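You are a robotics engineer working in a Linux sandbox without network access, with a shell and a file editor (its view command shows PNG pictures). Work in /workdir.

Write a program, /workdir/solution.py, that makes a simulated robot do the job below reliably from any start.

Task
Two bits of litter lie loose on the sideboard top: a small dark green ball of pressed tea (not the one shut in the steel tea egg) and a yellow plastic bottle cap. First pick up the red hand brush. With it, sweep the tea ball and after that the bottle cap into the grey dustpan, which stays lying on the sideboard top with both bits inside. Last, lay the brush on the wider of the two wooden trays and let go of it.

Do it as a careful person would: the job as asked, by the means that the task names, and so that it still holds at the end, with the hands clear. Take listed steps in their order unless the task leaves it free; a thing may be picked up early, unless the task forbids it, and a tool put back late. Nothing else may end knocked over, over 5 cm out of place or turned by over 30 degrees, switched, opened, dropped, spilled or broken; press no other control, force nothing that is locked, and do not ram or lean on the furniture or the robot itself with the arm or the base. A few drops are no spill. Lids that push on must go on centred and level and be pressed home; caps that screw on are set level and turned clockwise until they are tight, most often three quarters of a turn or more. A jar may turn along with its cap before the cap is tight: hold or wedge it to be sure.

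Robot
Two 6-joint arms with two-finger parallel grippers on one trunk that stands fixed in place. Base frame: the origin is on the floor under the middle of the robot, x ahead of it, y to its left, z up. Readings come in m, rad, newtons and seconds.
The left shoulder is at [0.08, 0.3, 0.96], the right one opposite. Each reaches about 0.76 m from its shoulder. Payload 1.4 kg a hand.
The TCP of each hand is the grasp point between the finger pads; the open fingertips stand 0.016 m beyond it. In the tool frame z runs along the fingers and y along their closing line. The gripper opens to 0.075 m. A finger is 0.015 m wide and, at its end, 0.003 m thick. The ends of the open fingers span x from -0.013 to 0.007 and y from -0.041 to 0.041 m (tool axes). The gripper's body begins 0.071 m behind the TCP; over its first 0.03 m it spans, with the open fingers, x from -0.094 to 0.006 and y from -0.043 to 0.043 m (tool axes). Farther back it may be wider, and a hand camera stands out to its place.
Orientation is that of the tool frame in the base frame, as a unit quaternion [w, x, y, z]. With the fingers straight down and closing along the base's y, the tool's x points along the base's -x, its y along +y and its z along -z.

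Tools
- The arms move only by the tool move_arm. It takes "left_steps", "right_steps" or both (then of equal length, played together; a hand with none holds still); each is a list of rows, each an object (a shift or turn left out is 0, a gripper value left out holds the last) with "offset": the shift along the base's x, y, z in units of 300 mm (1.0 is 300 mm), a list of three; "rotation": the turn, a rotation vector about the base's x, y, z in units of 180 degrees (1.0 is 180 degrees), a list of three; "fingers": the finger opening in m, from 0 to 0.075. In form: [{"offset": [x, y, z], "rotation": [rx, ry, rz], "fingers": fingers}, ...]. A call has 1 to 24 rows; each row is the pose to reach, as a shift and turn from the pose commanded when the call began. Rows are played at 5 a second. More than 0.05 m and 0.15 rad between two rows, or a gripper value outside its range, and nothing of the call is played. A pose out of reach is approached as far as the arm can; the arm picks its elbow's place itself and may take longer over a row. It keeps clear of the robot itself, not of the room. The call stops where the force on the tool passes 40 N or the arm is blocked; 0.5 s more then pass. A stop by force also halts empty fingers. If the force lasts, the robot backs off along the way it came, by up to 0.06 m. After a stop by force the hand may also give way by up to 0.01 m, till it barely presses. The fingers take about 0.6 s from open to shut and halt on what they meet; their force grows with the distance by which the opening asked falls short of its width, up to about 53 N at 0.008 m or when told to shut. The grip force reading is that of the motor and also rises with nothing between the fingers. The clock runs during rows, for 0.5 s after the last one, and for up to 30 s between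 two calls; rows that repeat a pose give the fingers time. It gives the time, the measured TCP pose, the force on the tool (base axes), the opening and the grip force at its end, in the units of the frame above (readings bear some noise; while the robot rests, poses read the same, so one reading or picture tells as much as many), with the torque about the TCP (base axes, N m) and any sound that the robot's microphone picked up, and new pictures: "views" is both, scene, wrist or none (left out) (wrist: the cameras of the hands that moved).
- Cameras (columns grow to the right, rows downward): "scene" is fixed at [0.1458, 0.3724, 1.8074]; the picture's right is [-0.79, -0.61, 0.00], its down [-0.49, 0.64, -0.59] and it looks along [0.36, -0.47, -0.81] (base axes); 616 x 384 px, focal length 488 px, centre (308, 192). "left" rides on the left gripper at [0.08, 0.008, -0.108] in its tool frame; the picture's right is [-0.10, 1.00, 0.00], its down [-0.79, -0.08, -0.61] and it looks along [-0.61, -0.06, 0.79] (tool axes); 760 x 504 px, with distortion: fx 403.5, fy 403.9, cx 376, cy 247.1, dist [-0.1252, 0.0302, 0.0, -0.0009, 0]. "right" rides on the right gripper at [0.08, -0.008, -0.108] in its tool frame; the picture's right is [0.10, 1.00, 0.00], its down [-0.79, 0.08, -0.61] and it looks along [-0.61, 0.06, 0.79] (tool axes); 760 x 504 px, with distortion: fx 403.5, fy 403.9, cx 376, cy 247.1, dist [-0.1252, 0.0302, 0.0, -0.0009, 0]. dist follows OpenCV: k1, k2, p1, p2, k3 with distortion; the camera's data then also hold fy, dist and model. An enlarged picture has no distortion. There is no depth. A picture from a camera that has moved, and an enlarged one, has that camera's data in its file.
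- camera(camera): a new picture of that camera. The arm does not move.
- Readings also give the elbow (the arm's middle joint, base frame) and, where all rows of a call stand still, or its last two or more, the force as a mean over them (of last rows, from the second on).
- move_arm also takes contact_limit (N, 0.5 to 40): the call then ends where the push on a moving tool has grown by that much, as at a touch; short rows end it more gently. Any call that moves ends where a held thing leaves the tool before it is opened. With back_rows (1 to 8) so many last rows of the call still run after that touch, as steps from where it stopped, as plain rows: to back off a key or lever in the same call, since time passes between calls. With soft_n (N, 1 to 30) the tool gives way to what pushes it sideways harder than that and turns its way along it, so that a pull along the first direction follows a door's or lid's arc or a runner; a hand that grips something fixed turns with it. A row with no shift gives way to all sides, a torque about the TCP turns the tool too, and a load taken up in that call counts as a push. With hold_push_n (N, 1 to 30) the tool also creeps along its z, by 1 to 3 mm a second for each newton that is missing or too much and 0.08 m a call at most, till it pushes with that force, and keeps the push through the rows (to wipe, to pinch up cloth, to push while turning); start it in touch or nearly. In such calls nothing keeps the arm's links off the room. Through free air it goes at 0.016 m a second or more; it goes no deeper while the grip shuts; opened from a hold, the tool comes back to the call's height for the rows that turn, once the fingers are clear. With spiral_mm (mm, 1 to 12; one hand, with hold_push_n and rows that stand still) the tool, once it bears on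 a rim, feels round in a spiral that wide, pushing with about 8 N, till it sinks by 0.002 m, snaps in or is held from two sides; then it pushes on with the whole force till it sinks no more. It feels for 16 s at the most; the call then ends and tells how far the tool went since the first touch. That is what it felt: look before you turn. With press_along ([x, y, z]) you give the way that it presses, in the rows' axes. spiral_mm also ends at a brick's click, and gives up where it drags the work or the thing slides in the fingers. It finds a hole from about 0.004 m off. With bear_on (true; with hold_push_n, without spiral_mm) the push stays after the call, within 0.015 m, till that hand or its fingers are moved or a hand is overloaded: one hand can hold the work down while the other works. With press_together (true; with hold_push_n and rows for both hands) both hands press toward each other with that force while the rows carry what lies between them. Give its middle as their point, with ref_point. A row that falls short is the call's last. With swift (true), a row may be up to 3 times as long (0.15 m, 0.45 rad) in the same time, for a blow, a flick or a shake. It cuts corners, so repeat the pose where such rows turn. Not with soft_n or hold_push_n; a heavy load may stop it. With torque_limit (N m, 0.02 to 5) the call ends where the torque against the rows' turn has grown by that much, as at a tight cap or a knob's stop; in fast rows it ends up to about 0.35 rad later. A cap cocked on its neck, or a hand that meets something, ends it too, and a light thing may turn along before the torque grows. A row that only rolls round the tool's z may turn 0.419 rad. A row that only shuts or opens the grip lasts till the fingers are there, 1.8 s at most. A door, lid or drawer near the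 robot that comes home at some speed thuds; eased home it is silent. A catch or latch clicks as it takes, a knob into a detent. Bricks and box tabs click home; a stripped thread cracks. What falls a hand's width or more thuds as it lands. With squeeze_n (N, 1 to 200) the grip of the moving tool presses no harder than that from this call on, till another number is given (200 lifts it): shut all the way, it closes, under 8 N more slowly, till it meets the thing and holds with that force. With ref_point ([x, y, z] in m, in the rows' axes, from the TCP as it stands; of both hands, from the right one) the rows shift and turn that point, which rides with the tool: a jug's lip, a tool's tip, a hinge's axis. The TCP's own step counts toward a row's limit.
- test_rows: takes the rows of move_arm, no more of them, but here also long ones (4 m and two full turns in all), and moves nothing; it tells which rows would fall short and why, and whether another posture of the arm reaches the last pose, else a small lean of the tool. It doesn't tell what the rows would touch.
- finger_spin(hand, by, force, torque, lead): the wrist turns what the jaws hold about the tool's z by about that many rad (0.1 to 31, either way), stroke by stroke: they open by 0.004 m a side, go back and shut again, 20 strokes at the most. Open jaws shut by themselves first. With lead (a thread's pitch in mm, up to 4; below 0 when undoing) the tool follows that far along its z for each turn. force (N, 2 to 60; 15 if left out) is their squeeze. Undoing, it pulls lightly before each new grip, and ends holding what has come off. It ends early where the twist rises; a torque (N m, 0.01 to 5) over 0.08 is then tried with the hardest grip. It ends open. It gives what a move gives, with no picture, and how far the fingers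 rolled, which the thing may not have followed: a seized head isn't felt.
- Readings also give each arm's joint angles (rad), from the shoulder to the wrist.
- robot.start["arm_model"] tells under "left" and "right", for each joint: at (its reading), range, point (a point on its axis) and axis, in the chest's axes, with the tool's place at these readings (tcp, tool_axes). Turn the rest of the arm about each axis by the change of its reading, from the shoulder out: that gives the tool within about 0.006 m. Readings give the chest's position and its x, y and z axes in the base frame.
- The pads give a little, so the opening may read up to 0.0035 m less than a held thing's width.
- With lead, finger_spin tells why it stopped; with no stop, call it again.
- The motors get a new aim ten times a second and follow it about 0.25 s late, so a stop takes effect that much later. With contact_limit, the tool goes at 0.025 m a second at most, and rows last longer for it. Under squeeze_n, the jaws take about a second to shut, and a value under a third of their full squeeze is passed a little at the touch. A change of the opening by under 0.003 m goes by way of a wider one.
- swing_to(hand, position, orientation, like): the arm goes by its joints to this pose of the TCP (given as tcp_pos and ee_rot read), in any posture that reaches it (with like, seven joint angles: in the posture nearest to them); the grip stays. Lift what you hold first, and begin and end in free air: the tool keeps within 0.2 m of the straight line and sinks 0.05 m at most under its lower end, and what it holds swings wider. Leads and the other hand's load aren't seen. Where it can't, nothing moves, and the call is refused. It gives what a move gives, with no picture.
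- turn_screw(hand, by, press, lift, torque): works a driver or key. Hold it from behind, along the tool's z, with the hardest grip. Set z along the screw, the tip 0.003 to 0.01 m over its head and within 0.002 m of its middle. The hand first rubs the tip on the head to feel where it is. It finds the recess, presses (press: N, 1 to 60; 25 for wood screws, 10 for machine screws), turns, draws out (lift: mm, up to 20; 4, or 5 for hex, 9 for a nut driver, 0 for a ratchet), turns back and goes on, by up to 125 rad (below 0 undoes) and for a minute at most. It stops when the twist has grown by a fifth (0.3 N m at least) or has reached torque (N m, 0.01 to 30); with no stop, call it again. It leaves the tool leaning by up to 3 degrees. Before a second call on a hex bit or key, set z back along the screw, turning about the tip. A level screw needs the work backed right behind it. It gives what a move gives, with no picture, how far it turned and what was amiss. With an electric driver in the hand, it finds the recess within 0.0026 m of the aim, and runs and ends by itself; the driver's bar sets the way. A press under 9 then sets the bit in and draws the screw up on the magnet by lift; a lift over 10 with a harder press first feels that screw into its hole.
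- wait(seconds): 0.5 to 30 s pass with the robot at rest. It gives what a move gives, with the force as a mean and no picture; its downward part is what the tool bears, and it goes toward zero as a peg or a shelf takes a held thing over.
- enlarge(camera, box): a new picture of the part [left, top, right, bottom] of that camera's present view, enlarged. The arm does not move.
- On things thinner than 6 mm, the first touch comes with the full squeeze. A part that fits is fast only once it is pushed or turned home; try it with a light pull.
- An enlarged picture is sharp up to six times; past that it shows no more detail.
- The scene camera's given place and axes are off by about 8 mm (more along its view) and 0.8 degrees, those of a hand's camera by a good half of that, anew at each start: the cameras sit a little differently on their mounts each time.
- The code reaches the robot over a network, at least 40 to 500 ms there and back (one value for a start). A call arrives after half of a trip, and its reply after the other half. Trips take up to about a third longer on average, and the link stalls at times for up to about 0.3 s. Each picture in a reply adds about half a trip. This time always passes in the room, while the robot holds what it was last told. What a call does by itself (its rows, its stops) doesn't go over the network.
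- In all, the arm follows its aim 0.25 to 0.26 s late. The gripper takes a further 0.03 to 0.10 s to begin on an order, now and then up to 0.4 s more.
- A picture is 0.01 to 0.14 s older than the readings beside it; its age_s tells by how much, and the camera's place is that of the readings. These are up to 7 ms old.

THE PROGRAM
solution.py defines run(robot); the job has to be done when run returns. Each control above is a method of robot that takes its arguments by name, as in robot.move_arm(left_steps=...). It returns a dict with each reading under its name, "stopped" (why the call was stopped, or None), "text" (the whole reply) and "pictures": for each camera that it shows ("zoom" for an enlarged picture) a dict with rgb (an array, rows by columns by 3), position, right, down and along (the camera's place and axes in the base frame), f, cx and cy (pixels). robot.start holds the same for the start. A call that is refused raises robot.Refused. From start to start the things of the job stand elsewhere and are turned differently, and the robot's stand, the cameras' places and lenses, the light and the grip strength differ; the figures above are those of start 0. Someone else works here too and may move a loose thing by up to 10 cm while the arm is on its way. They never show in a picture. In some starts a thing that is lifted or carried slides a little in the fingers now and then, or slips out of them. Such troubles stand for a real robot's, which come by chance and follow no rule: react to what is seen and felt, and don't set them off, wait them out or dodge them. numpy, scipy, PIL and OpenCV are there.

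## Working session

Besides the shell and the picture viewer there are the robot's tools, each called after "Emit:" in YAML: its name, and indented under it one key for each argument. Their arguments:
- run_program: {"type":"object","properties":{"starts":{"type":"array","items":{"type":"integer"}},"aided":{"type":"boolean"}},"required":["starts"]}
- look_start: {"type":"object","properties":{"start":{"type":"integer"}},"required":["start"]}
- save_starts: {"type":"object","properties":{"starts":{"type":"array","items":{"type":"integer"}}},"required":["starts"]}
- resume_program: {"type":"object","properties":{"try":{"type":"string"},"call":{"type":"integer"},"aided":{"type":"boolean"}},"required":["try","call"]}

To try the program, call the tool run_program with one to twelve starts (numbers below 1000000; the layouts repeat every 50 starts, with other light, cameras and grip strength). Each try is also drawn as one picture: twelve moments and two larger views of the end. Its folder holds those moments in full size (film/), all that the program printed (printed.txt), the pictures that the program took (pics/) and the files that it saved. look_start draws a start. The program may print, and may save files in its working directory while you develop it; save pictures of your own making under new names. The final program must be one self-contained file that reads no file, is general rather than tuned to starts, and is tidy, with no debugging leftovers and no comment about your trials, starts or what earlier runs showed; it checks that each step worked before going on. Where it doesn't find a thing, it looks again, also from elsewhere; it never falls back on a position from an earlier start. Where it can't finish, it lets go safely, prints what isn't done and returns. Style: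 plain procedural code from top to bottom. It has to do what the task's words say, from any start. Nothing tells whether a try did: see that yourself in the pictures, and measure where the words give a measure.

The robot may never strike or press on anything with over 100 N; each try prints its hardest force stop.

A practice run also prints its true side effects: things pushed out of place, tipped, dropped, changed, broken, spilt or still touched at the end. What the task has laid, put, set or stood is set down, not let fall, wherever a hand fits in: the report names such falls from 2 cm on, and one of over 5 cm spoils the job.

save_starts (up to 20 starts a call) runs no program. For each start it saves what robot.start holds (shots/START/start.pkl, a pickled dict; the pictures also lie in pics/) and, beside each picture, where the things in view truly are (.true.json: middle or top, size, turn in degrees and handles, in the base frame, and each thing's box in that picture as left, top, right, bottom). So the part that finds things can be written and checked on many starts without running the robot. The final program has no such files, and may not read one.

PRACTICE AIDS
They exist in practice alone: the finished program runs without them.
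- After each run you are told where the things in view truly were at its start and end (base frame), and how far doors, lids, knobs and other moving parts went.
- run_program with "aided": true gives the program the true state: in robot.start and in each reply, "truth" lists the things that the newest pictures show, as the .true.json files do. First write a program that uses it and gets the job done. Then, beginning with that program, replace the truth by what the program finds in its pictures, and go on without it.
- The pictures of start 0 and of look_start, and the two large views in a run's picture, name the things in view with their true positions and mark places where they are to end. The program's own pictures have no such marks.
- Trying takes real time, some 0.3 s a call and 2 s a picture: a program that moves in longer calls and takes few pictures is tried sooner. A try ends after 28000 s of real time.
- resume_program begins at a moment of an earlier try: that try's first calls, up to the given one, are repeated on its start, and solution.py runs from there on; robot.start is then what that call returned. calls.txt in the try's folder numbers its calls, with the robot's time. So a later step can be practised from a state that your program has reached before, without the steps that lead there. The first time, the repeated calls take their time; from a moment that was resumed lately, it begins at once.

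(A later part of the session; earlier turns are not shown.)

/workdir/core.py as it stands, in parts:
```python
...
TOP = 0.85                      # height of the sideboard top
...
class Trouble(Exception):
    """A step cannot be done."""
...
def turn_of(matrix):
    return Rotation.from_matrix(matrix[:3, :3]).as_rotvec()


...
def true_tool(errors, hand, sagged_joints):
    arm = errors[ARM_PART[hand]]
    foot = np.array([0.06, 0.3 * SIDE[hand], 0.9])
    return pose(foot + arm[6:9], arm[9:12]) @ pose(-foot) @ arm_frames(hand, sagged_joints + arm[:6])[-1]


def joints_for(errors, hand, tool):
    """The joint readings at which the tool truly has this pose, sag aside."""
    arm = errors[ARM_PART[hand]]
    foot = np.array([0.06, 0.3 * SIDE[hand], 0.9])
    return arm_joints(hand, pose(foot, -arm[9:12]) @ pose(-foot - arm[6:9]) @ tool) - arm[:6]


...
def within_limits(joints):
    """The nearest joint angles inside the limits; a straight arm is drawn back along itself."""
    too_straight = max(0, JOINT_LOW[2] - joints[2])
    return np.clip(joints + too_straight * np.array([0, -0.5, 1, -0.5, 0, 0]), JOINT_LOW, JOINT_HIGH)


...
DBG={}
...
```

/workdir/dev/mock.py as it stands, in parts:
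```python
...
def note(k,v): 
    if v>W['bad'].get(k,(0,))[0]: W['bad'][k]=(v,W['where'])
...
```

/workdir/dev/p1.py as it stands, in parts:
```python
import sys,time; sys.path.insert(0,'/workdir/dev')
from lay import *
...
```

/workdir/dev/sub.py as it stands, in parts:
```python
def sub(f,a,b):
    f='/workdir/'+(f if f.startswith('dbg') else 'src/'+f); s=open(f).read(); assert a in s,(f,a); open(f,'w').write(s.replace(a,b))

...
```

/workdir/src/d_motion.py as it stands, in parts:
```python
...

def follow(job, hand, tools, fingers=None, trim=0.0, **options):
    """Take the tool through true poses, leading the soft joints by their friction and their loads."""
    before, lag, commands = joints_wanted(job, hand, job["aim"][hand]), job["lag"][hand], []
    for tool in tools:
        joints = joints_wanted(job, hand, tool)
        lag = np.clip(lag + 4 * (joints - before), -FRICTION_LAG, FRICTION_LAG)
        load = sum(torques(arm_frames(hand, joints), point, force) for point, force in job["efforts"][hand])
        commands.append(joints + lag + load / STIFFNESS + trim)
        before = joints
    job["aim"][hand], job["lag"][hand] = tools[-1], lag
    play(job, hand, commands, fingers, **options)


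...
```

```bash
cd /workdir; cat src/f_plan.py src/g_brush.py
```

```text
# ---------------------------------------------------------------- planning

def search(cost, *ranges):
    """The lowest cost, and the values for it, within ranges (low, high); cost takes rows of values."""
    low, high = np.array(ranges, float).T
    random = np.random.default_rng(0)
    trials = random.uniform(low, high, (6000, len(low)))
    for spread in (0.2, 0.14, 0.1, 0.07, 0.05, 0.03, 0.02, 0.01, 0):
        costs = cost(trials)
        best = trials[np.argsort(costs)[:25]]
        trials = np.r_[best, np.repeat(best, 30, 0) + random.normal(0, spread, (750, len(low))) * (high - low)]
        trials = np.clip(trials, low, high)
    return costs.min(), best[0]


def lack(value, wanted, least):
    """A cost that is 0 where a value is as great as wanted and 10 where it has fallen to the least."""
    return 10 * np.maximum(0, (wanted - value) / (wanted - least)) ** 2


def clearance(name, place, points):
    """For each set of points, how near it comes to a thing's footprint."""
    x, y = seen_from(place, points)
    return np.min([np.hypot(x - np.clip(x, x0, x1), y - np.clip(y, y0, y1)).min(-1) - radius
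                   for x0, x1, y0, y1, radius in FOOTPRINTS[name]], 0)


def reach_cost(job, hand, tools):
    """The cost of nearing the joints' ends, for each series of tool poses."""
    return lack(joint_room(job["errors"], hand, tools).min(-1), 0.15, -0.05)


def in_pan(job, name, depth=INSIDE):
    (x,), (y,) = seen_from(job["places"]["dustpan"], job["places"][name])
    return depth < -x < PAN_DEPTH and abs(y) < PAN_HALF


def needs_flick(job, name):
    return name == "bottle cap" and not in_pan(job, name, -0.003)


def stroke_place(stroke, travel):
    """The brush's place when it has pushed a bit so far. A stroke is the bit's x and y, the brush's yaw,
    the x at which the brush touches the bit, and the length: to the brush's right, or below zero to its left."""
    x, y, yaw, contact, length = np.transpose(stroke)
    ahead = np.sign(length) * (travel - PUSH_GAP)
    return np.stack(np.broadcast_arrays(x + ahead * np.sin(yaw) - contact * np.cos(yaw),
                                        y - ahead * np.cos(yaw) - contact * np.sin(yaw), yaw), -1)


def stroke_cost(job, strokes, others, pans):
    """The cost of strokes, given where the other loose bit and the dustpan lie for each."""
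    contact, length = strokes[:, 3:].T
    brushes = on_top(stroke_place(strokes, np.linspace(-RUN_UP, abs(length), 13))).swapaxes(0, 1)
    bristles = apply(brushes, BRISTLES).reshape(len(strokes), -1, 3)
    cost = reach_cost(job, "left", brushes[:, ::4] @ job["grip"]) + 4 * abs(length)
    cost += lack(np.minimum(contact - BRISTLES[0, 0], BRISTLES[-1, 0] - contact), 0.045, 0.005)
    cost += lack(clearance("walls", pans, bristles), 0.028, 0.012)
    brush_and_hand = apply(brushes[:, ::12], [[-0.2, 0, 0], BRISTLES[-1]]).reshape(len(strokes), -1, 3)
    cost += lack(seen_from(pans, brush_and_hand)[0].min(1), -0.11, -0.14)
    for tray in TRAYS.keys() & job["places"].keys():
        cost += lack(clearance(tray, job["places"][tray], bristles), 0.022, 0.006)
    for name, points in others.items():
        x, y = seen_from(strokes[:, :3], points[:, None])
        x, travel = x[:, 0] + contact, PUSH_GAP - np.sign(length) * y[:, 0]
        beside = np.maximum(BRISTLES[0, 0] - x, x - BRISTLES[-1, 0])
        beyond = np.maximum(-RUN_UP - travel, travel - abs(length)) - 0.006
        cost += lack(np.maximum(beside, beyond) - BIT_RADIUS[name], 0.032, 0.014)
    return cost


def pan_way(start, ends, count):
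    """The dustpan's poses on its way to each end, turning about the middle of its floor."""
    first, last = (place_of(on_top(place) @ pose([-PAN_DEPTH / 2, 0, 0])) for place in (start, ends))
    return on_top(np.linspace(first, first + wrap(last - first), count, axis=-2)) @ pose([PAN_DEPTH / 2, 0, 0])


def slide_cost(job, pans, bits, home, pinch):
    """The cost of sliding the dustpan, pinched at its home, to each place, given where the loose bits lie for each."""
    now = job["places"]["dustpan"]
    ways = pan_way(now, pans, 7)[:, 1:]
    rim = combinations(np.linspace(-PAN_DEPTH, 0, 5), [-PAN_HALF, PAN_HALF], [0])
    rims = apply(ways, rim).reshape(len(pans), -1, 3)
    at_home = apply(on_top(home), rim)
    shift = np.linalg.norm(apply(ways[:, -1] - on_top(home), [-PAN_HANDLE / 2, 0, 0])[:, 0], axis=1)
    cost = reach_cost(job, "right", ways @ pinch) + 20 * shift + 2 * abs(wrap(pans[:, 2] - home[2]))
    cost += lack(rims[..., 0].min(1) - min(at_home[:, 0].min(), job["front edge"]), 0, -0.05)
    cost += lack(max(at_home[:, 0].max(), job["front edge"] + 0.35) - rims[..., 0].max(1), 0, -0.03)
    for tray in TRAYS.keys() & job["places"].keys():
        wanted = min(0.015, clearance(tray, job["places"][tray], apply(on_top(now), rim)))
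        cost += lack(clearance(tray, job["places"][tray], rims), wanted, wanted - 0.02)
    for points in bits.values():
        wanted = np.minimum(0.05, clearance("dustpan", now, points[:, None]))
        cost += lack(clearance("dustpan", place_of(ways), points[:, None, None]).min(1), wanted, wanted - 0.02)
    return cost


def plan_stroke(job, name):
    """The bit to push next, the stroke, and the dustpan's place for it. The stroke takes the named bit
    into the dustpan; or, with None for that place, it moves one of the bits to make way for such a stroke."""
    now = job["places"]["dustpan"]
    loose = {bit: job["places"][bit][:2] for bit in BIT_RADIUS if bit == name or not in_pan(job, bit, PAN_LIP)}

    def strokes_of(values, moved):
        pans, (yaw, contact, length, skew, last_contact, depth) = values[:, :3], values[:, 3:].T
        bits = {bit: np.tile(point, (len(values), 1)) for bit, point in loose.items()}
        first = np.c_[bits[moved], yaw, contact, length]
        bits[moved] = bits[moved] + np.c_[length * np.sin(yaw), -length * np.cos(yaw)]
        way_in = (seen_from(pans, bits[name][:, None])[0][:, 0] + depth) / np.cos(skew)
        return first, np.c_[bits[name], pans[:, 2] - np.pi / 2 + skew, last_contact, np.maximum(way_in, 0.01)], bits

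    def cost(values, moved):
        pans, skew, depth = values[:, :3], values[:, 6], values[:, 8]
        first, last, bits = strokes_of(values, moved)
        total = stroke_cost(job, last, {bit: bits[bit] for bit in bits if bit != name}, pans)
        across = seen_from(pans, apply(on_top(stroke_place(last, last[:, 4])), BRISTLES))[1]
        total += lack(PAN_HALF - abs(across).max(1), 0.01, 0) + lack(depth, 0.11, INSIDE) + (skew / SKEW[name]) ** 2
        if needs_flick(job, name):
            total += (lack(last[:, 4] - depth, FLICK, 0.8 * FLICK)
                      + lack(-abs(last[:, 3] - BRISTLES[:, 0].mean()), 0, -0.045))
        for bit, points in bits.items():
            if not in_pan(job, bit, -0.03):
                total += lack(seen_from(pans, points[:, None])[0][:, 0], 0.03, -0.01)
        if first[:, 4].any():
            total += stroke_cost(job, first, {bit: bits[bit] for bit in bits if bit != moved}, now)
            total += 2 if moved == name else 5
            total += lack(clearance("dustpan", now, bits[moved][:, None]), 0.045, 0.02)
            total += lack(bits[moved][:, 0] - job["front edge"], 0.1, 0.06)
            for tray in TRAYS.keys() & job["places"].keys():
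                total += lack(clearance(tray, job["places"][tray], bits[moved][:, None]), 0.08, 0.03)
        return total + (0.5 + slide_cost(job, pans, bits, *job["pan holds"][-1]) if (pans != now).any() else 0)

    x, y = loose[name]
    pan_ranges = [np.c_[now, now], [(x - 0.18, x + 0.15), (y - 0.28, y), PAN_YAWS]]
    first_ranges = [(name, [(0, 0)] * 3)] + [(bit, [(-2.2, 1.4), (0.01, 0.12), lengths])
                                             for bit in loose for lengths in ((0.03, 0.2), (-0.2, -0.03))]
    last_ranges = [(-SKEW[name], SKEW[name]), (0.01, 0.12), (INSIDE + 0.012, 0.11)]
    total, values, moved = min(((*search(lambda values: cost(values, moved), *pan, *first, *last_ranges), moved)
                                for pan in pan_ranges for moved, first in first_ranges), key=lambda plan: plan[0])
    (first,), (last,), _ = strokes_of(values[None], moved)
    DBG['plan']=(total,values,first,last)
    return (moved, first, None) if first[4] else (name, last, values[:3])


def plan_turning(job):
    """The place and the pinch that turn the dustpan's mouth farthest toward the litter."""
    now = job["places"]["dustpan"]
    loose = {bit: job["places"][bit][None, :2] for bit in BIT_RADIUS if not in_pan(job, bit, PAN_LIP)}
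    start = np.r_[apply(on_top(now), [-PAN_DEPTH / 2, 0, 0])[0, :2], wrap(now[2] - 0.8) + 0.8]
    ranges = np.c_[start - [0.28, 0.28, 2.5], start + [0.28, 0.28, 2.5]]

    def cost(pans, pinch):
        above = on_top(np.stack(np.broadcast_arrays(now, pans), 1) - [SLACK, 0, 0], 0.04)
        return (slide_cost(job, pans, loose, now, pinch) + reach_cost(job, "right", above @ pinch)
                + reach_cost(job, "right", on_top([now]) @ pinch) + 20 * np.maximum(abs(pans[:, 2] - 1.4), 0.15))

    walls = [(-PAN_DEPTH, y, np.pi / 2) for y in (0.07, -0.07)] + [(-0.18, y, 0) for y in (PAN_HALF, -PAN_HALF)]
    pinches = [hand_pose([x, y, PINCH_HEIGHT], yaw + flip, tilt)
               for x, y, yaw in walls for flip in (0, np.pi) for tilt in (0, 0.25, 0.5)]
    pinches.sort(key=lambda pinch: -joint_room(job["errors"], "right", on_top(now) @ pinch))
    plans = [(*search(lambda pans: cost(pans, pinch), *ranges), pinch) for pinch in pinches[:12]]
    DBG['plan']=[p[0] for p in plans]
    return min(plans, key=lambda plan: plan[0])[1:]


def rolled(angle):
    """A turn about the brush's handle."""
    return pose([0, 0, HANDLE_HEIGHT], [angle, 0, 0]) @ pose([0, 0, -HANDLE_HEIGHT])


def handle_grip(x, yaw, tilt, roll=0.0):
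    """The tool's pose, in the brush's frame, for a grip from above on the handle of a brush that has this roll."""
    axis = pose([x, 0, HANDLE_HEIGHT - 0.075 * (x + 0.07)], [-0.95 * roll, 0, 0])
    return axis @ hand_pose([0, 0, 0.003 if roll else -0.002], yaw, tilt)


def carried(place, roll=0.0):
    """The brush's pose while it is carried over a place: head up, in case it droops in the fingers."""
    return on_top(place, 0.057) @ pose(turn=[0, -0.15, 0]) @ pose(turn=[roll, 0, 0])


def plan_standing(job, grip):
    """The cost of standing the brush anew with a grip, and the free place for it: one from which the brush
    can be taken for sweeping or, failing that, turned further."""
    brush = job["brush"]

    def cost(places):
        ends = np.stack([on_top(places), carried(places)], 1)
        axis = apply(ends[:, 0], np.linspace([-0.14, 0, 0], [0.14, 0, 0], 15))
        twists = [joints_for(job["errors"], "left", end @ grip)[..., 5] for end in (brush, ends[:, 0])]
        total = 10 * np.linalg.norm(places[:, :2] - brush[:2, 3], axis=1) + abs(twists[1] - twists[0])
        standing, sweeping, *turning = (reach_cost(job, "left", ends @ tool) for tool in (
            grip, handle_grip(*SWEEP_GRIP), handle_grip(TURN_GRIP, 0, 0), handle_grip(TURN_GRIP, np.pi, 0)))
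        total += standing + np.minimum(sweeping, 10 + 5 * abs(places[:, 2]) + np.minimum(*turning))
        total += lack(axis[:, 6:, 0].min(1) - job["front edge"], 0.06, 0.01)
        total += lack(max(0.3, brush[1, 3]) - axis[:, 6:, 1].max(1), 0, -0.03)
        for name in FOOTPRINTS.keys() & job["places"].keys():
            total += lack(clearance(name, job["places"][name], axis if name == "dustpan" else axis[:, 6:]), 0.045, 0.02)
        return total

    return search(cost, (0.3, 0.65), (-0.1, 0.36), (-np.pi, np.pi))


def plan_grasp(job):
    """Whether the brush can be taken for sweeping as it is, the grip to take it with, and how far the hand
    has to lean about the handle to reach it."""
    brush = job["brush"]
    roll = FALLEN_ROLL * round(roll_of(brush) / FALLEN_ROLL)
    if not roll and joint_room(job["errors"], "left", raised(brush, 0.03) @ handle_grip(*SWEEP_GRIP)) > 0:
        return True, handle_grip(*SWEEP_GRIP), 0
    plans = []
    for yaw, tilt in combinations((0, np.pi), (0, 0.3, -0.3, 0.55)):
        grip = handle_grip(TURN_GRIP, yaw, tilt, roll)
        standing = plan_standing(job, grip)[0]
        for lean in [0] if roll else np.linspace(-0.3, 0.3, 7):
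            starts = np.array([brush @ rolled(lean), carried(place_of(brush) - [SLACK, 0, 0], roll + lean)])
            plans.append((standing + reach_cost(job, "left", starts @ grip) + 30 * abs(lean), False, grip, lean))
    DBG['plan']=[min(p[0] for p in plans)]
    return min(plans, key=lambda plan: plan[0])[1:]


def plan_laying(job):
    """The place on the wide tray, as central and as much along it as the left hand can bring the brush."""
    tray = job["places"]["wide tray"]

    def cost(places):
        ends = np.stack([on_top(places, TRAY_FLOOR), carried(places)], 1)
        inward = -clearance("wide tray", tray,
                            apply(ends[:, 0], [BRISTLES[0], BRISTLES[-1], [-0.142, 0, 0]])[:, :, None])
        return (2 * reach_cost(job, "left", ends @ job["grip"]) + lack(inward[:, :2].min(1), 0.03, 0.005)
                + lack(inward[:, 2], 0.01, -0.2) + 20 * np.linalg.norm(places[:, :2] - tray[:2], axis=1))

    return search(cost, (tray[0] - 0.15, tray[0] + 0.1), (tray[1] - 0.12, tray[1] + 0.12), (-2, 1.6))[1]


def plan_pinch(job):
    """The tool's pose, in the dustpan's frame, for a pinch on its back wall that leaves room to turn it."""
    pan, cap = job["places"]["dustpan"], job["places"]["bottle cap"]
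    poses = np.r_[[on_top(pan, 0.04)], pan_way(pan, np.array([cap[0], min(cap[1] - 0.07, 0), 1.25]), 4)]
    if in_pan(job, "bottle cap", 0):
        poses = poses[:2]
    pinches = [hand_pose([-PAN_DEPTH, y, PINCH_HEIGHT], -np.pi / 2, tilt)
               for y in (0.06, 0.085, -0.06) for tilt in (0.4, 0.6, 0.2)]
    DBG['plan']=[reach_cost(job, "right", poses @ pinch) for pinch in pinches]
    return min(pinches, key=lambda pinch: reach_cost(job, "right", poses @ pinch))


# ---------------------------------------------------------------- taking the brush and setting it down

def bear_brush(job, press=0.0):
    """Have the left arm allow for the brush's weight, and press its bristles down."""
    middle, bristles = apply(np.linalg.inv(job["grip"]), [[0.02, 0, 0.05], BRISTLES.mean(0)])
    job["efforts"]["left"] = [(middle, [0, 0, BRUSH_WEIGHT]), (bristles, [0, 0, -press])]


def brush_in_hand(job):
    return tool_now(job, "left") @ np.linalg.inv(job["grip"])


def move_brush(job, brush, step=0.03):
    pivot = apply(np.linalg.inv(job["grip"]), BRISTLES.mean(0))[0]
    follow(job, "left", between(job["aim"]["left"], brush @ job["grip"], step, pivot))


def lift_brush(job):
    brush = job["aim"]["left"] @ np.linalg.inv(job["grip"])
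    bear_brush(job)
    move_brush(job, carried(place_of(brush), roll_of(brush)), 0.012)
    settle(job, "left")


def hold_aside(job):
    """Hold the brush clear of the dustpan, where the hand's camera sees the wide tray."""
    lift_brush(job)
    move_brush(job, carried((job["front edge"] + 0.08, 0.1, 0.3)))


def check_grip(job):
    """See how the brush sits in the fingers now. Returns the views."""
    views = views_of(job, apply(brush_in_hand(job), [0.03, 0, 0])[0], 0.2)
    tool, doubt = tool_now(job, "left"), np.array([0.0015, 0.0005, 0.0005, 0.003, 0.12, 0.003])
    brush, agreeing = fit_brush(views, tool @ np.linalg.inv(job["seat"]), doubt, job["seat"][:3, 3], (0, 0.1, 0.2, 0.3))
    DBG['agree']=agreeing
    if job["reply"]["left_width"] < 0.012 or agreeing < 60:
        raise Interrupted("the brush is not in the hand as it was")
    job["grip"], job["brush"], job["places"]["brush"] = np.linalg.inv(brush) @ tool, brush, place_of(brush)
    job["sweeping"] &= np.linalg.norm(turn_of(np.linalg.inv(job["seat"]) @ job["grip"])) < 0.16
    return views


def grasp_brush(job, grip, lean):
    """Close on the handle and lift; False if a look from just above shows that the brush has moved."""
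    brush, ends, leaning = job["brush"], [[-0.1, 0, 0], [0.1, 0, 0]], rolled(lean) @ grip
    hop(job, "left", raised(brush @ leaning, 0.08), fingers=0.075)
    glide(job, "left", raised(brush @ leaning, 0.045), 0.015)
    if (not spot(job, views_of(job, brush[:2, 3], 0.25), "brush", 0.15)
            or abs(apply(job["brush"] - brush, ends)).max() > 0.02):
        return False
    glide(job, "left", job["brush"] @ leaning, 0.008, fingers=0.06)
    settle(job, "left")
    rest(job, "left", 5, fingers=0.0)
    if not 0.015 < job["reply"]["left_width"] < 0.03:
        raise Interrupted("the fingers missed the handle")
    tool, doubt = tool_now(job, "left"), np.array([0.003, 0.002, 0.003, 0.005 + abs(lean) / 4, 0.01, 0.005])
    brush, _ = fit_brush(views_of(job, brush[:2, 3], 0.2), tool @ np.linalg.inv(grip), doubt, grip[:3, 3])
    job["grip"] = job["seat"] = np.linalg.inv(brush) @ tool
    lift_brush(job)
    check_grip(job)
    return True


def let_go(job, hand):
    """Open a hand and take it up; a hand with one finger below the other draws back first."""
    job["efforts"][hand] = []
    rest(job, hand, 4, fingers=0.06 if hand == "left" else 0.035)
    job["grip" if hand == "left" else "pinch"] = None
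    if abs(job["aim"][hand][2, 1]) > 0.7:
        glide(job, hand, job["aim"][hand] @ pose([0, 0, -0.05]), 0.01)
    glide(job, hand, raised(job["aim"][hand], max(TOP + 0.135 - job["aim"][hand][2, 3], 0)), 0.012)


def stand_brush(job, place, height):
    """Set the brush on its bristles and let go of it."""
    move_brush(job, on_top(place, height + 0.012), 0.012)
    settle(job, "left")
    job["efforts"]["left"] = []
    move_brush(job, on_top(place, height), 0.004)
    let_go(job, "left")


def stand_aside(job):
    """Stand the brush on a free part of the top."""
    views = views_of(job, job["places"]["brush"], 0.4)
    for name in ("wide tray", *BIT_RADIUS):
        spot(job, views, name, 0.15)
    place = plan_standing(job, job["grip"])[1]
    move_brush(job, carried(place))
    check_grip(job)
    stand_brush(job, place, 0)


def take_brush(job):
    """Get the brush into the sweeping grip. If it has fallen or is out of reach for that, stand it anew first."""
    if job["grip"] is None:
        look(job, "brush")
        job["sweeping"], grip, lean = plan_grasp(job)
        if not grasp_brush(job, grip, lean):
            return False
    if not job["sweeping"]:
        stand_aside(job)
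    return job["sweeping"]


def lay_brush(job):
    """Stand the brush on the wide tray; True once it is seen there."""
    if job.pop("laid", False):
        look(job, "brush", "wide tray")
        head = apply(job["brush"], BRISTLES + [0, 0, 0.04])
        if clearance("wide tray", job["places"]["wide tray"], head[:, None]).max() < 0.005:
            return True
    if not take_brush(job):
        return False
    hold_aside(job)
    look(job, "wide tray")
    tray, place = job["places"]["wide tray"], plan_laying(job)
    move_brush(job, carried(place))
    spot(job, check_grip(job), "wide tray", 0.15)
    if np.linalg.norm((job["places"]["wide tray"] - tray)[:2]) < 0.02:
        stand_brush(job, place, TRAY_FLOOR)
        job["laid"] = True
        hop(job, "left", hand_pose([0.42, 0.25, TOP + 0.17], 0, 0.5))
    return False
```

```bash
cd /workdir; cat src/h_pan.py src/i_run.py; cat dev/mock.py
```

```text
# ---------------------------------------------------------------- steadying the dustpan

def press_pan(job, force):
    middle = apply(np.linalg.inv(job["pinch"]), [-PAN_DEPTH / 2, 0, 0])
    job["efforts"]["right"] = [(middle, [0, 0, -force])]
    follow(job, "right", [job["aim"]["right"]] * 2)


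def pinch_pan(job, pinch):
    """Pinch a wall of the dustpan; False if looks on the way show that it has moved."""
    def has_moved():
        before = on_top(job["places"]["dustpan"])
        look(job, "dustpan")
        return abs(apply(on_top(job["places"]["dustpan"]) - before, [pinch[:3, 3], [0, 0, 0]])).max() > 0.02

    pan = job["places"]["dustpan"]
    hop(job, "right", on_top(pan, 0.1) @ pinch, fingers=0.045)
    glide(job, "right", on_top(pan, 0.045) @ pinch, 0.015)
    if has_moved():
        return False
    pan = job["places"]["dustpan"]
    glide(job, "right", on_top(pan, 0.035) @ pinch, 0.01)
    glide(job, "right", on_top(pan) @ pinch, 0.008)
    settle(job, "right")
    rest(job, "right", 5, fingers=0.0)
    if not 0.001 < job["reply"]["right_width"] < 0.008 or has_moved():
        let_go(job, "right")
        return False
    job["pinch"] = pinch
    press_pan(job, 3)
    return True


def pan_distance(job, place):
    """How far the dustpan is from a place, counting a turn by the way that its corners go."""
    return np.linalg.norm(wrap(place - job["places"]["dustpan"]) * [1, 1, 0.2])


def slide_pan(job, pan):
    press_pan(job, 1)
    follow(job, "right", pan_way(job["places"]["dustpan"], pan, 3 + int(pan_distance(job, pan) / 0.009)) @ job["pinch"])
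    settle(job, "right")
    change = tool_now(job, "right") @ np.linalg.inv(on_top(job["places"]["dustpan"]) @ job["pinch"])
    for name in ["dustpan"] + [bit for bit in BIT_RADIUS if in_pan(job, bit, 0)]:
        job["places"][name] = place_of(change @ on_top(job["places"][name]))
    press_pan(job, 3)


def put_pan(job, pan):
    """Slide the dustpan to a place and let go of it."""
    if job["grip"] is not None:
        hold_aside(job)
    slide_pan(job, pan)
    press_pan(job, 0)
    let_go(job, "right")


def hold_pan(job):
    """Take hold of the dustpan for sweeping, or first turn its mouth toward the litter; True once it is held."""
    if job["pinch"] is None:
        look(job, "dustpan")
        facing = PAN_YAWS[0] - 0.1 < job["places"]["dustpan"][2] < PAN_YAWS[1] + 0.2
        if not facing:
            look(job, *BIT_RADIUS)
        turned, pinch = (None, plan_pinch(job)) if facing else plan_turning(job)
        if pinch_pan(job, pinch):
            job["pan holds"].append((job["places"]["dustpan"], pinch))
            if not facing:
                put_pan(job, turned)
    return job["pinch"] is not None


def leave_pan(job):
    """Take the dustpan back, hold by hold, to where it lay; True once it is seen lying there."""
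    holds = job["pan holds"]
    if job["pinch"] is None:
        look(job, "dustpan")
        while holds and pan_distance(job, holds[-1][0]) < 0.03:
            holds.pop()
    if holds and (job["pinch"] is not None or pinch_pan(job, holds[-1][1])):
        put_pan(job, holds[-1][0])
    return not holds


# ---------------------------------------------------------------- sweeping

def push(job, stroke, flick):
    """Bring the bristles down till they bear on the top, take them along a stroke and lift them off."""
    def tool_at(travel, height):
        place = stroke_place(stroke, travel)
        (x,), (y,) = seen_from(job["places"]["dustpan"], apply(on_top(place), contact))
        return on_top(place, height + np.interp(-x, *PAN_FLOOR) * (abs(y) < PAN_HALF)) @ job["grip"]

    def creep_on(start, end):
        job["aim"]["left"] = tool_at(start, floor)
        creep(job, "left", [tool_at(travel, floor)
                            for travel in np.linspace(start, end, 2 + int(abs(end - start) / 0.009))[1:]])

    contact, length, travel = [stroke[3], 0, 0], abs(stroke[4]), -RUN_UP
    glide(job, "left", tool_at(travel, 0.015), 0.012)
    settle(job, "left")
    bear_brush(job, 0.7)
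    glide(job, "left", tool_at(travel, 0), 0.005)
    floor = np.clip(apply(brush_in_hand(job) - job["aim"]["left"] @ np.linalg.inv(job["grip"]), contact)[0, 2],
                    -0.01, 0.008)
    DBG['floor']=floor
    if flick:
        start = max(seen_from(job["places"]["dustpan"], stroke)[0][0] - FLICK, 0) + 0.006
        creep_on(travel, start)
        follow(job, "left", [tool_at((start + length) / 2, floor), tool_at(length, floor)], swift=True)
        travel = min(PUSH_GAP - seen_from(stroke[:3], apply(brush_in_hand(job), contact))[1][0], length)
        DBG['flick']=(start,travel,length)
    creep_on(travel, length)
    bear_brush(job)
    glide(job, "left", tool_at(length - 0.015, floor + 0.005), 0.008)
    lift_brush(job)


def make_stroke(job, name, stroke, flick):
    """Push a bit and draw the brush back from it, unless a look from just above shows that the bit has moved."""
    move_brush(job, carried(stroke_place(stroke, -RUN_UP)))
    settle(job, "left")
    spot(job, check_grip(job), name, 0.15)
    if np.linalg.norm(job["places"][name][:2] - stroke[:2]) < 0.015 and job["sweeping"]:
        push(job, stroke, flick)
        job["places"][name] = place_of(on_top(stroke[:3]) @ pose([0, -stroke[4], 0]))
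        move_brush(job, carried(stroke_place(stroke, max(abs(stroke[4]) - 0.13, 0))))


def sweep_in(job, name):
    """Make the next move toward getting a bit into the dustpan; True once it is seen there."""
    if not take_brush(job) or not hold_pan(job):
        return False
    look(job, *BIT_RADIUS)
    if in_pan(job, name):
        return True
    moved, stroke, pan = plan_stroke(job, name)
    if pan is not None and (pan != job["places"]["dustpan"]).any():
        slide_pan(job, pan)
    make_stroke(job, moved, stroke, pan is not None and needs_flick(job, name))
    return False


# ---------------------------------------------------------------- the job

def recover(job):
    """After a move was stopped, get both hands back into free air."""
    if job["grip"] is None or job["reply"]["left_width"] < 0.012:
        let_go(job, "left")
    else:
        lift_brush(job)
    let_go(job, "right")


def see_through(job, work, step, *arguments):
    """Repeat a step until it finds its work done; False if it cannot get there."""
    job["done"].discard(work)
    stopped, stops = False, 0
    for _ in range(18):
        try:
            if stopped:
                recover(job)
            if stops > 4:
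                raise Trouble("stopped too often")
            stopped = False
            if step(job, *arguments):
                job["done"].add(work)
                return True
        except (Interrupted, job["robot"].Refused) as why:
            print("Stopped:", why)
            stopped, stops = True, stops + 1
        except Trouble as why:
            print("Giving up:", why)
            break
    print(f"Could not {work}.")
    return False


def check_litter(job):
    """Strike from the work done any bit that is no longer in the dustpan."""
    look(job, "dustpan", *BIT_RADIUS)
    job["done"] -= {"sweep in the " + name for name in BIT_RADIUS if not in_pan(job, name, PAN_LIP + 0.01)}
    return True


def clear_hands(job):
    """Set down whatever is still held and take both hands away."""
    recover(job)
    if job["grip"] is not None:
        stand_aside(job)
    for hand in SIDE:
        park(job, hand)
    return True


def new_job(robot):
    job = {"robot": robot, "reply": robot.start, "errors": np.zeros(len(ERRORS)), "places": {}, "done": set(),
           "grip": None, "pinch": None, "pan holds": [], "sweeping": False,
           "lag": {hand: np.zeros(6) for hand in SIDE}, "efforts": {hand: [] for hand in SIDE}}
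    job["command"] = {hand: joints_now(job, hand) for hand in SIDE}
    job["aim"] = {hand: tool_now(job, hand) for hand in SIDE}
    return job


def run(robot):
    job = new_job(robot)
    beginning = [("find the things", survey), ("pick up the brush", take_brush)]
    sweeping = [("sweep in the " + name, sweep_in, name) for name in BIT_RADIUS]
    checking = [("leave the dustpan where it lay", leave_pan), ("check the litter", check_litter)]
    laying, clearing = ("lay the brush on the wide tray", lay_brush), ("take the hands clear", clear_hands)
    if all(see_through(job, *step) for step in beginning):
        for _ in range(2):
            swept = all(see_through(job, *step) for step in sweeping)
            for step in checking:
                see_through(job, *step)
            if not swept or all(work in job["done"] for work, *_ in sweeping):
                break
        see_through(job, *laying)
    see_through(job, *clearing)
    undone = [work for work, *_ in (*beginning, *sweeping, *checking, laying, clearing) if work not in job["done"]]
    print(f"Not done: {'; '.join(undone)}." if undone else "Done.")
"""kinematic stand-in for robot and cameras, to test planning and flow: mock.py L [n..] | R first count"""
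import os; os.environ['OMP_NUM_THREADS']=os.environ['OPENBLAS_NUM_THREADS']='1'
from lay import *
import core,time,io,contextlib
np.set_printoptions(suppress=True,precision=0,linewidth=200)
W={}; E0=np.zeros(42); inv=np.linalg.inv; real=dict(vars(core))
def note(k,v): 
    if v>W['bad'].get(k,(0,))[0]: W['bad'][k]=(v,W['where'])
def caller():
    f=sys._getframe(2)
    while f.f_code.co_name in('follow','glide','hop','move_brush','creep','creep_on','press_pan'): f=f.f_back
    return f.f_code.co_name
RIM=np.r_[combinations(np.linspace(-PAN_DEPTH,0,12),[-PAN_HALF,PAN_HALF],[0]),combinations([-PAN_DEPTH,0],np.linspace(-PAN_HALF,PAN_HALF,12),[0])]
def follow(job,hand,tools,fingers=None,trim=0,**o):
    W['where']=caller()
    if 'insist_on_reach' in real: core.insist_on_reach(job,hand,tools)
    P=W['P']
    for t in tools:
        a=arm_frames(hand,within_limits(arm_joints(hand,t)))[-1]; W[hand]=a; job['aim'][hand]=t; low='low' if t[2,3]<TOP+.075 else 'high'
        note('miss '+low,np.linalg.norm((a-t)[:3,3])*1e3); note('ang '+low,np.degrees(np.linalg.norm(turn_of(inv(a)@t))))
        body=[[0,0,0],[-.04,0,-.09],[-.044,0,-.17],[.08,0,-.108]]
        note('hands',130-1e3*np.linalg.norm(apply(W['left'],body)[:,None]-apply(W['right'],body),axis=2).min())
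        if hand=='left' and W['grip'] is not None:
            B=W['brush']=a@inv(W['grip']); b=apply(B,BRISTLES); note('deep',(TOP-.004-b[:,2].min())*1e3)
            for k,h in(('wide tray',.02),('narrow tray',.02),('tea ball',.022),('bottle cap',.015)):
                if (b[:,2]<TOP+h).any() and k!=W.get('pushing') and not(k=='wide tray' and W['laying']): note('brush-'+k,(.01-clearance(k,P[k],b[b[:,2]<TOP+h]))*1e3)
            x,y=seen_from(P['dustpan'],b); note('brush-wall',1e3*np.max((abs(abs(y)-PAN_HALF)<.01)*(x<0)*(x>-PAN_DEPTH)*(TOP+np.interp(-x,[0,.047,.165],[0,.018,.048])-b[:,2])))
        if hand=='right' and W['pinch'] is not None:
            new=place_of(a@inv(W['pinch']))
            for k in W['in']: P[k]=place_of(on_top(new)@inv(on_top(P['dustpan']))@on_top(P[k]))
            P['dustpan']=new; r=apply(on_top(new),RIM); note('overhang',(W['e']+.05-apply(on_top(new),[-.15,0,0])[0,0])*1e3)
            for k in(*TRAYS,*BIT_RADIUS):
                if k not in W['in']: note('pan-'+k,-clearance(k,P[k],r)*1e3)
def rest(job,hand,rows=2,fingers=None,**o):
    if fingers is None: return
    if hand=='left':
        if fingers==0: W['grip']=sys._getframe(1).f_locals['grip']; W['log']+='G%d'%round(sys._getframe(1).f_locals['lean']*10)
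        elif W['grip'] is not None: W['grip']=None; W['brush']=on_top(place_of(W['brush']))
    else: W['pinch']=inv(on_top(W['P']['dustpan']))@W['right'] if fingers==0 else None; W['log']+=' P%d'%np.degrees(W['P']['dustpan'][2]) if fingers==0 else ''
    job['reply'][hand+'_width']=fingers or (.021 if hand=='left' else .003)
def spot(job,views,name,reach):
    if name=='brush': job['brush']=W['brush']; job['places'][name]=place_of(W['brush'])
    else: job['places'][name]=W['P'][name].copy()
    return True
def push(job,stroke,flick):
    k=W['pushing']=min(BIT_RADIUS,key=lambda k:np.linalg.norm(W['P'][k][:2]-stroke[:2])); real['push'](job,stroke,flick); W['pushing']=None
    W['P'][k]=place_of(on_top(stroke[:3])@pose([0,-stroke[4],0])); W['log']+=' %s%d'%(k[0],core.DBG['plan'][0])
    if in_pan({'places':W['P']},k,.05): W['in'].add(k); W['P'][k]=place_of(on_top(W['P'][k])@pose([0,-.03,0]))
def lay(job): W['laying']=True; return real['lay_brush'](job)
def new_job(robot):
    job=real['new_job'](robot); W.update(job['aim']); return job
class R:
    class Refused(Exception): pass
def go(L,e):
    W.clear(); W.update(P={k:v.copy() for k,v in L.items()},e=e,brush=L.get('pose',on_top(L['brush'])),grip=None,pinch=None,bad={},log='',laying=False); W['in']=set()
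    R.start={'left_tcp_pos':[.3,.3,.886],'right_tcp_pos':[.3,-.3,.886],'left_ee_rot':[0,0,1,0],'right_ee_rot':[0,0,1,0],'left_width':.075}
    vars(core).update(follow=follow,rest=rest,spot=spot,push=push,lay_brush=lay,new_job=new_job,settle=lambda j,h:0,calm=lambda j,h:0,views_of=lambda *a:[],
        tool_now=lambda j,h:W[h] if h in W else real['tool_now'](j,h),creep=lambda j,h,t:follow(j,h,t),find_front_edge=lambda v:e,
        calibrate=lambda j:[core.park(j,h) for h in SIDE],fit_brush=lambda v,b,*a:(b,200))
    o=io.StringIO()
    with contextlib.redirect_stdout(o): core.run(R)
    lim={'miss low':6,'miss high':30,'ang low':5,'ang high':12}
    bad=['%s %d %s'%(k,*v) for k,v in W['bad'].items() if v[0]>lim.get(k,1.5)]; off=np.linalg.norm(wrap(W['P']['dustpan']-L['dustpan'])*[1,1,.2])
    return '%s | %s %s%s'%(W['log'],'; '.join(bad),o.getvalue().replace('Done.\n','').replace('\n',' ')[:150],' PAN OFF' if off>.01 else '')
def random_layout(n):
    r=np.random.default_rng(n); A=list(layouts()); _,L,e=A[r.integers(len(A))]; cy=L['bottle cap'][1]
    while 1:
        yaw=r.uniform(-np.pi,np.pi); L['dustpan']=place_of(on_top([e+r.uniform(.1,.23),cy-r.uniform(.2,.33),yaw])@pose([.1715,0,0])); rim=apply(on_top(L['dustpan']),RIM)
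        if rim[:,0].min()>e-.02 and min(clearance('dustpan',L['dustpan'],L[k][None]) for k in BIT_RADIUS)>.04 and clearance('narrow tray',L['narrow tray'],np.r_[rim,apply(on_top(L['dustpan']),[-.34,0,0])])>.02: break
    while 1:
        L['brush']=np.array([e+r.uniform(.02,.24),r.uniform(0,.32),r.uniform(-np.pi,np.pi)]); ax=apply(on_top(L['brush']),np.linspace([-.14,0,0],[.14,0,0],15))
        if ax[6:,0].min()>e and ax[6:,1].max()<cy+.45 and min(clearance(k,L[k],ax) for k in FOOTPRINTS if k in L)>.04: return L,e
if __name__=='__main__':
    f=lambda p:'%d %d %d'%(p[0]*1e3,p[1]*1e3,np.degrees(p[2])); a=list(map(int,sys.argv[2:]))
    jobs=[x for x in layouts() if x[0] in a] if sys.argv[1]=='L' else [(n,*random_layout(n)) for n in (range(*a) if sys.argv[1]=='R' else a)]
    for n,L,e in jobs: print(n,'br',f(L['brush']),'|',go(L,e),flush=True)
```

```bash
cd /workdir; cat dev/sub.py dev/build.sh dev/lay.py dev/traced.py; cat dbg2.py; cat dev/an.py
```

```text
def sub(f,a,b):
    f='/workdir/'+(f if f.startswith('dbg') else 'src/'+f); s=open(f).read(); assert a in s,(f,a); open(f,'w').write(s.replace(a,b))

def fn(f,name,new):
    import re
    p='/workdir/src/'+f; s=open(p).read(); i=s.index('\ndef %s('%name)+1; m=re.search(r'\n\n\n(?=\S)',s[i:]); j=i+m.start()+1 if m else len(s)
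    open(p,'w').write(s[:i]+new.lstrip('\n')+s[j:] if new else s[:i-2]+s[j:])
cd /workdir; cat src/*.py > core.py; cat src/*.py | grep -v DBG > final.py
import sys,json,glob; sys.path.insert(0,'/workdir')
from core import *
NM={'tea ball':'pressed tea nugget','bottle cap':'lid','brush':'hand brush','dustpan':'dustpan','wide tray':'wide wooden tray'}
def layouts():
    for n in range(46):
        T={}
        for f in glob.glob('/workdir/shots/%d/pics/*.true.json'%n):
            T.update({t['name']:t for t in json.load(open(f))['things']})
        if not all(v in T for v in NM.values()):
            if T: print('#',n,'lacks',[k for k,v in NM.items() if v not in T])
            continue
        L={}
        for k,v in NM.items():
            t=T[v]; p=np.r_[t['centre'][:2],np.radians(t['yaw'])]
            if k=='dustpan': p[:2]+=0.1715*np.array([np.cos(p[2]),np.sin(p[2])])
            L[k]=p
        c=L['bottle cap']; L['narrow tray']=np.array([c[0]+.282,c[1]-.087,np.radians(-105)])
        yield n,L,c[0]-0.15
if __name__=='__main__':
    for n,L,e in layouts():
        f=lambda p:'%4d %4d %4d'%(p[0]*1e3,p[1]*1e3,np.degrees(p[2]))
        g=lambda k:'%4d %4d'%tuple(np.ravel(seen_from(L['dustpan'],L[k]))*1e3)
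        print('%2d'%n,'br',f(L['brush']),'| pan',f(L['dustpan']),'| tray',f(L['wide tray']),'| cap',f(L['bottle cap'])[:9],'(',g('bottle cap'),') tea',f(L['tea ball'])[:9],'(',g('tea ball'),')')
import sys; sys.path.insert(0,'/workdir')
from dbg2 import run
"""dev wrapper: traces the steps, with the truth if there is one"""
import sys,pickle,time; sys.path.insert(0,'/workdir')
import core
from core import *
np.set_printoptions(suppress=True,precision=0,linewidth=200)
NM={'tea ball':'pressed tea nugget','bottle cap':'lid','brush':'hand brush','dustpan':'dustpan','wide tray':'wide wooden tray'}
S={'T':{},'n':0,'depth':0,'t':0}
def truth(name):
    t=S['T'][NM[name]]; p=np.r_[t['centre'][:2],np.radians(t['yaw'])]
    if name=='dustpan': p[:2]+=0.1715*np.array([np.cos(p[2]),np.sin(p[2])])
    return p
def f(p): return '(%d %d %d)'%tuple(np.round([p[0]*1e3,p[1]*1e3,np.degrees(wrap(p[2]))]))
class Spy:
    def __init__(s,r): s.r=r; s.start=r.start; s.Refused=r.Refused
    def __getattr__(s,k):
        def call(**a):
            S['n']+=1; rep=getattr(s.r,k)(**a)
            S['T'].update({t['name']:t for t in rep.get('truth') or []}); S['t']=rep.get('time',S['t'])
            if rep.get('stopped') or 'out of reach' in rep['text'] or rep.get('sound'): say('!!',k,rep.get('stopped'),rep.get('sound'),rep['text'][:160].replace('\n',' '))
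            return rep
        return call
def say(*a):
    with open('trace.txt','a') as o: print('%3d'%S['n']+' '*S['depth'],*a,file=o)
def gripstr(g):
    yaw,lean,p=Rotation.from_matrix(g[:3,:3]).as_euler('ZXY'); return '%s y%d t%d l%d'%(g[:3,3]*1e3,*np.degrees([yaw,wrap(np.pi-p),lean]).round())
def wrapf(name,before=None,after=None):
    fn=getattr(core,name)
    def g(job,*a,**k):
        if before: before(job,*a,**k)
        S['depth']+=1
        try: r=fn(job,*a,**k)
        finally: S['depth']-=1
        if after: after(job,r,*a,**k)
        return r
    setattr(core,name,g)
def save(job): pickle.dump({k:v for k,v in job.items() if k!='robot'},open('j%d.pkl'%S['n'],'wb'))
def step(name):
    def b(job,*a): say(name.upper(),*a); save(job)
    wrapf(name,b)
def spotted(job,r,views,name,reach):
    s='%s %s'%(name,f(job['places'][name]) if r else 'NOT SEEN')+' s%s'%(np.array(DBG['s'])*100).round()
    if NM.get(name) in S['T']:
        t=S['T'][NM[name]]; s+=' err %s'%f((job['places'][name]-truth(name))*[1,1,name not in BIT_RADIUS]) if r else ' true %s'%f(truth(name))
        s+=' tilt%d f%d'%(t['tilt'],round(t['foot_top_z'][0]*1e3-850))
    if name in BIT_RADIUS and r and 'dustpan' in job['places']: s+=' pan %s'%(np.ravel(seen_from(job['places']['dustpan'],job['places'][name]))*1e3)
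    say(s)
def checked(job,r):
    pickle.dump(([{k:v[k] for k in('name','rgb','mount','dist','lens','joints','camera') if k in v} for v in r],{k:v for k,v in job.items() if k not in('robot','scene')},S['before'],S['T']),open('g%d.pkl'%S['n'],'wb'))
    s='grip %s w%.1f agree %d h%d'%(gripstr(job['grip']),job['reply']['left_width']*1e3,DBG['agree'],apply(job['brush'],BRISTLES)[:,2].min()*1e3-850)
    if 'hand brush' in S['T']:
        t=S['T']['hand brush']; s+=' true f%d t%d err %s'%(round(t['foot_top_z'][0]*1e3-850),t['tilt'],(apply(job['brush'],[0,0,.039])[0]-t['centre'])*1e3)
        if job['pinch'] is not None: s+=' panerr '+f(job['places']['dustpan']-truth('dustpan'))
    say(s)
def watch(job,hand,tools):
    def gen():
        out=''
        for p in tools:
            yield p
            if S['bit']!='bottle cap' or not S['T']: continue
            pt=[S['stroke'][3],0,0]; A=apply(p@np.linalg.inv(job['grip']),pt); d=seen_from(job['places']['dustpan'],A)[0][0]
            if -0.06<d<0.05 and S['stroke'][4]>0 and S['final']:
                v=photo(job,'scene',A[0],0.09); B=apply(brush_in_hand(job),pt); P=truth('dustpan'); T=S['T']; b=T['hand brush']
                out+='\n      aim %3d %2d est %3d %2d true %3d f%2d t%2d z%d cap %3d t%d'%(d*1e3,A[0,2]*1e3-850,seen_from(job['places']['dustpan'],B)[0][0]*1e3,B[0,2]*1e3-850,seen_from(P,apply(on_top(truth('brush')),pt))[0][0]*1e3,round(b['foot_top_z'][0]*1e3-850),b['tilt'],round(b['centre'][2]*1e3-889),seen_from(P,truth('bottle cap'))[0][0]*1e3,T['lid']['tilt'])
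        if out: say('lip',out)
    S['creep'](job,hand,gen())
WATCH=False
def install():
    if WATCH: S['creep']=core.creep; core.creep=watch
    wrapf('plan_stroke',after=lambda j,r,n:S.update(bit=r[0],stroke=r[1],final=r[2] is not None))
    for n in('survey','sweep_in','leave_pan','lay_brush'): step(n)
    wrapf('push',after=lambda j,r,s,fl:say('pushed floor %d'%(DBG['floor']*1e3),'flick %s'%(np.array(DBG['flick'])*1e3) if fl else ''))
    wrapf('spot',after=spotted); wrapf('check_grip',lambda j:S.update(before=j['grip']),checked)
    wrapf('grasp_brush',lambda j,g,l:(say('grasp',gripstr(g),'lean %.1f'%l),save(j))); wrapf('stand_brush',lambda j,p,h:(say('stand',f(p)),save(j)))
    wrapf('put_pan',lambda j,p:say('put',f(p))); wrapf('pinch_pan',after=lambda j,r,p:say('pinched',r,'w%.1f'%(j['reply']['right_width']*1e3),gripstr(j['pinch']) if r else ''))
    wrapf('plan_stroke',after=lambda j,r,n:say('plan %.0f'%DBG['plan'][0],r[0],f(r[1]),r[1][3:]*1e3,'pan',r[2] is not None and f(r[2])))
def run(robot):
    install(); t=time.process_time(); core.run(Spy(robot)); say('time %d cpu %d'%(S['t'],time.process_time()-t))
def load(robot,f):
    job=pickle.load(open('/workdir/runs/'+f+'.pkl','rb')); job['robot']=Spy(robot); S['n']=int(f.split('/j')[1]); install(); return job
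"""anomalies in traces: an.py '040*'"""
import sys,glob,re,numpy as np
for f in sorted(glob.glob('/workdir/runs/'+sys.argv[1]+'/trace.txt')):
    L=open(f).read().split('\n'); E=[]
    for l in L:
        m=re.search(r' err \((.*?)\)',l)
        if m and 'grip' not in l: E.append((l,np.array(m[1].split(),float)))
    c=np.median([e[:2] for _,e in E],0); T='\n'.join(L)
    print(f.split('/')[-2][4:],'off',c,'grasps',T.count(' grasp '),'pinch',T.count('pinched'),'plans',T.count(' plan '),'push',T.count('pushed'),'floors',re.findall(r'floor (-?\d+)',T),'tilts',' '.join(re.findall(r'grip .* t(-?\d+) l',T)),L[-2].strip()[4:])
    for l,e in E:
        if np.hypot(*(e[:2]-c))>13: print('    ',re.sub(r's\[(.{16})[^\]]*\]',r's[\1..]',l)[:100])
    for l in L:
        if '!!' in l or ('NOT SEEN' in l): print('    ',l[:130])
```

```bash
cd /workdir; cat > /tmp/e.py <<'EOF'
import sys; sys.path.insert(0,'/workdir/dev')
from sub import *
sub('d_motion.py','''def follow(job, hand, tools, fingers=None, trim=0.0, **options):
    """Take the tool through true poses, leading the soft joints by their friction and their loads."""
''','''def insist_on_reach(job, hand, tools):
    """Refuse poses that the arm would miss by more than is safe at their height above the top."""
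    for tool in tools:
        nearest = true_tool(job["errors"], hand, within_limits(joints_for(job["errors"], hand, tool)))
        miss = np.linalg.inv(tool) @ nearest
        DBG['miss']=max(DBG.get('miss',0),(np.linalg.norm(np.r_[miss[:3, 3], 0.15 * turn_of(miss)])-.01)/max(tool[2,3]-TOP,.005))
        if np.linalg.norm(np.r_[miss[:3, 3], 0.15 * turn_of(miss)]) > 0.01 + 0.5 * (tool[2, 3] - TOP):
            raise Trouble(f"the {hand} hand cannot reach that far")


def follow(job, hand, tools, fingers=None, trim=0.0, **options):
    """Take the tool through true poses, leading the soft joints by their friction and their loads."""
    insist_on_reach(job, hand, tools)
''')
EOF
python /tmp/e.py; sh dev/build.sh
cd dev; python - <<'EOF'
s=open('mock.py').read()
s=s.replace("""    if 'insist_on_reach' in real: core.insist_on_reach(job,hand,tools)
""","""    core.DBG['miss']=0
    try: core.insist_on_reach(job,hand,tools)
    finally: note('ratio',100*core.DBG['miss'])
""").replace("lim={'miss low':6,'miss high':30,","lim={'ratio':25,'miss low':6,'miss high':40,")
open('mock.py','w').write(s)
EOF
(timeout 560 python mock.py L $(seq 0 2 45) > /tmp/m0.txt 2>&1 &) ; timeout 560 python mock.py L $(seq 1 2 45) > /tmp/m1.txt 2>&1; sleep 20; cat /tmp/m0.txt /tmp/m1.txt
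```

```text
0 br 441 70 -91 | G0 P85 b9 t2 b2 |  
2 br 451 312 -104 | G0G0 P90 b12 t3 b2 | pan-narrow tray 4 slide_pan 
4 br 410 305 -73 | G0 P90 t2 b3 | pan-narrow tray 4 slide_pan 
6 br 474 158 94 | G-1G0 P90 t7 t5 b5 | pan-narrow tray 4 pinch_pan 
8 br 388 140 -85 | G0 P90 t1 b3 | pan-narrow tray 6 slide_pan 
10 br 456 161 75 | G0G0 P99 t8 b6 b4 |  
12 br 428 287 -106 | G0G0 P90 t4 b5 | pan-narrow tray 4 pinch_pan 
14 br 454 205 124 | G0G0 P-3 P71 t4 t1 b4 P71 |  
16 br 482 144 -92 | G0 P90 b9 t4 b4 | pan-narrow tray 4 pinch_pan 
18 br 407 219 -77 | G0 P90 b11 t3 b2 | pan-narrow tray 4 pinch_pan 
20 br 426 168 -78 | G0 P93 b16 t1 b2 |  
22 br 410 255 -92 | G0 P0 P71 b12 t3 b1 P71 |  
24 br 411 240 -85 | G0 P90 t10 b5 | pan-narrow tray 4 slide_pan 
26 br 504 307 -87 | G1G0 P90 t50 b14 t4 b3 | miss high 58 grasp_brush; ang high 14 grasp_brush; ratio 41 grasp_brush; pan-narrow tray 4 slide_pan 
28 br 423 92 80 | G0G0 P90 t5 t2 b4 b2 |  
30 br 462 205 75 | G0G0 P91 b11 t3 b2 |  
32 br 471 246 -77 | G0 P91 b11 t2 b3 |  
34 br 450 262 -126 | G0G0 P90 b11 t3 b3 | pan-narrow tray 4 pinch_pan 
36 br 431 155 -56 | G0 P-93 P50 t19 b12 P50 | miss low 6 pinch_pan 
38 br 403 173 -93 | G0 P90 b16 t3 b2 | pan-narrow tray 4 pinch_pan 
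40 br 532 140 88 | G-1G0 P90 b10 t4 b4 | pan-narrow tray 4 pinch_pan 
42 br 454 105 -119 | G0G0 P110 t9 b3 |  
1 br 488 214 -90 | G0 P91 b8 t2 b2 | miss high 47 grasp_brush; ratio 33 grasp_brush 
3 br 479 97 -58 | G0 P89 b9 t3 b3 |  
7 br 473 187 67 | G0G0 P77 t3 b2 |  
9 br 407 158 100 | G0G0 P90 t17 b5 | pan-narrow tray 4 pinch_pan 
11 br 455 230 -85 | G0 P89 t5 t3 b4 |  
13 br 462 81 89 | G0G0 P90 b15 t3 b4 | miss high 44 grasp_brush; ratio 29 grasp_brush; pan-narrow tray 4 slide_pan 
15 br 396 181 81 | G0G0 P90 b9 t3 b2 | pan-narrow tray 4 pinch_pan 
17 br 459 141 79 | G-1G0 P92 b9 t3 b3 |  
19 br 488 299 -82 | G0G0 P90 b8 t2 b5 | pan-narrow tray 4 slide_pan 
21 br 346 -16 96 | G0G0 P90 t2 b4 | pan-narrow tray 5 slide_pan 
23 br 490 287 -93 | G0G0 P90 b10 t3 b3 | pan-narrow tray 4 pinch_pan 
25 br 401 193 77 | G0G0 P90 b12 t3 b7 | pan-narrow tray 4 pinch_pan 
27 br 405 157 97 | G0G0 P90 b10 t3 b2 | pan-narrow tray 4 slide_pan 
29 br 451 306 -80 | G0 P3 P71 t1 b2 P71 |  
31 br 424 21 78 | G0G0 P90 t4 b5 | miss high 43 grasp_brush; ratio 29 grasp_brush; pan-narrow tray 4 slide_pan 
33 br 492 211 -83 | G0 P90 t5 b4 | pan-narrow tray 4 pinch_pan 
35 br 449 191 -89 | G0 P95 b12 t5 b4 |  
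37 br 395 200 -96 | G0 P91 b13 t2 b2 |  
39 br 459 250 -98 | G0G0 P83 b15 t1 b1 |  
41 br 551 103 -177 | G3G0 P90 t5 t2 b4 b2 | pan-narrow tray 4 slide_pan 
43 br 402 111 102 | G0G0 P90 t3 b3 | pan-narrow tray 4 slide_pan 
45 br 517 158 76 | G-1G0 P90 t4 b4 | miss high 52 let_go; ang high 13 grasp_brush; ratio 38 let_go; pan-narrow tray 4 pinch_pan 
```

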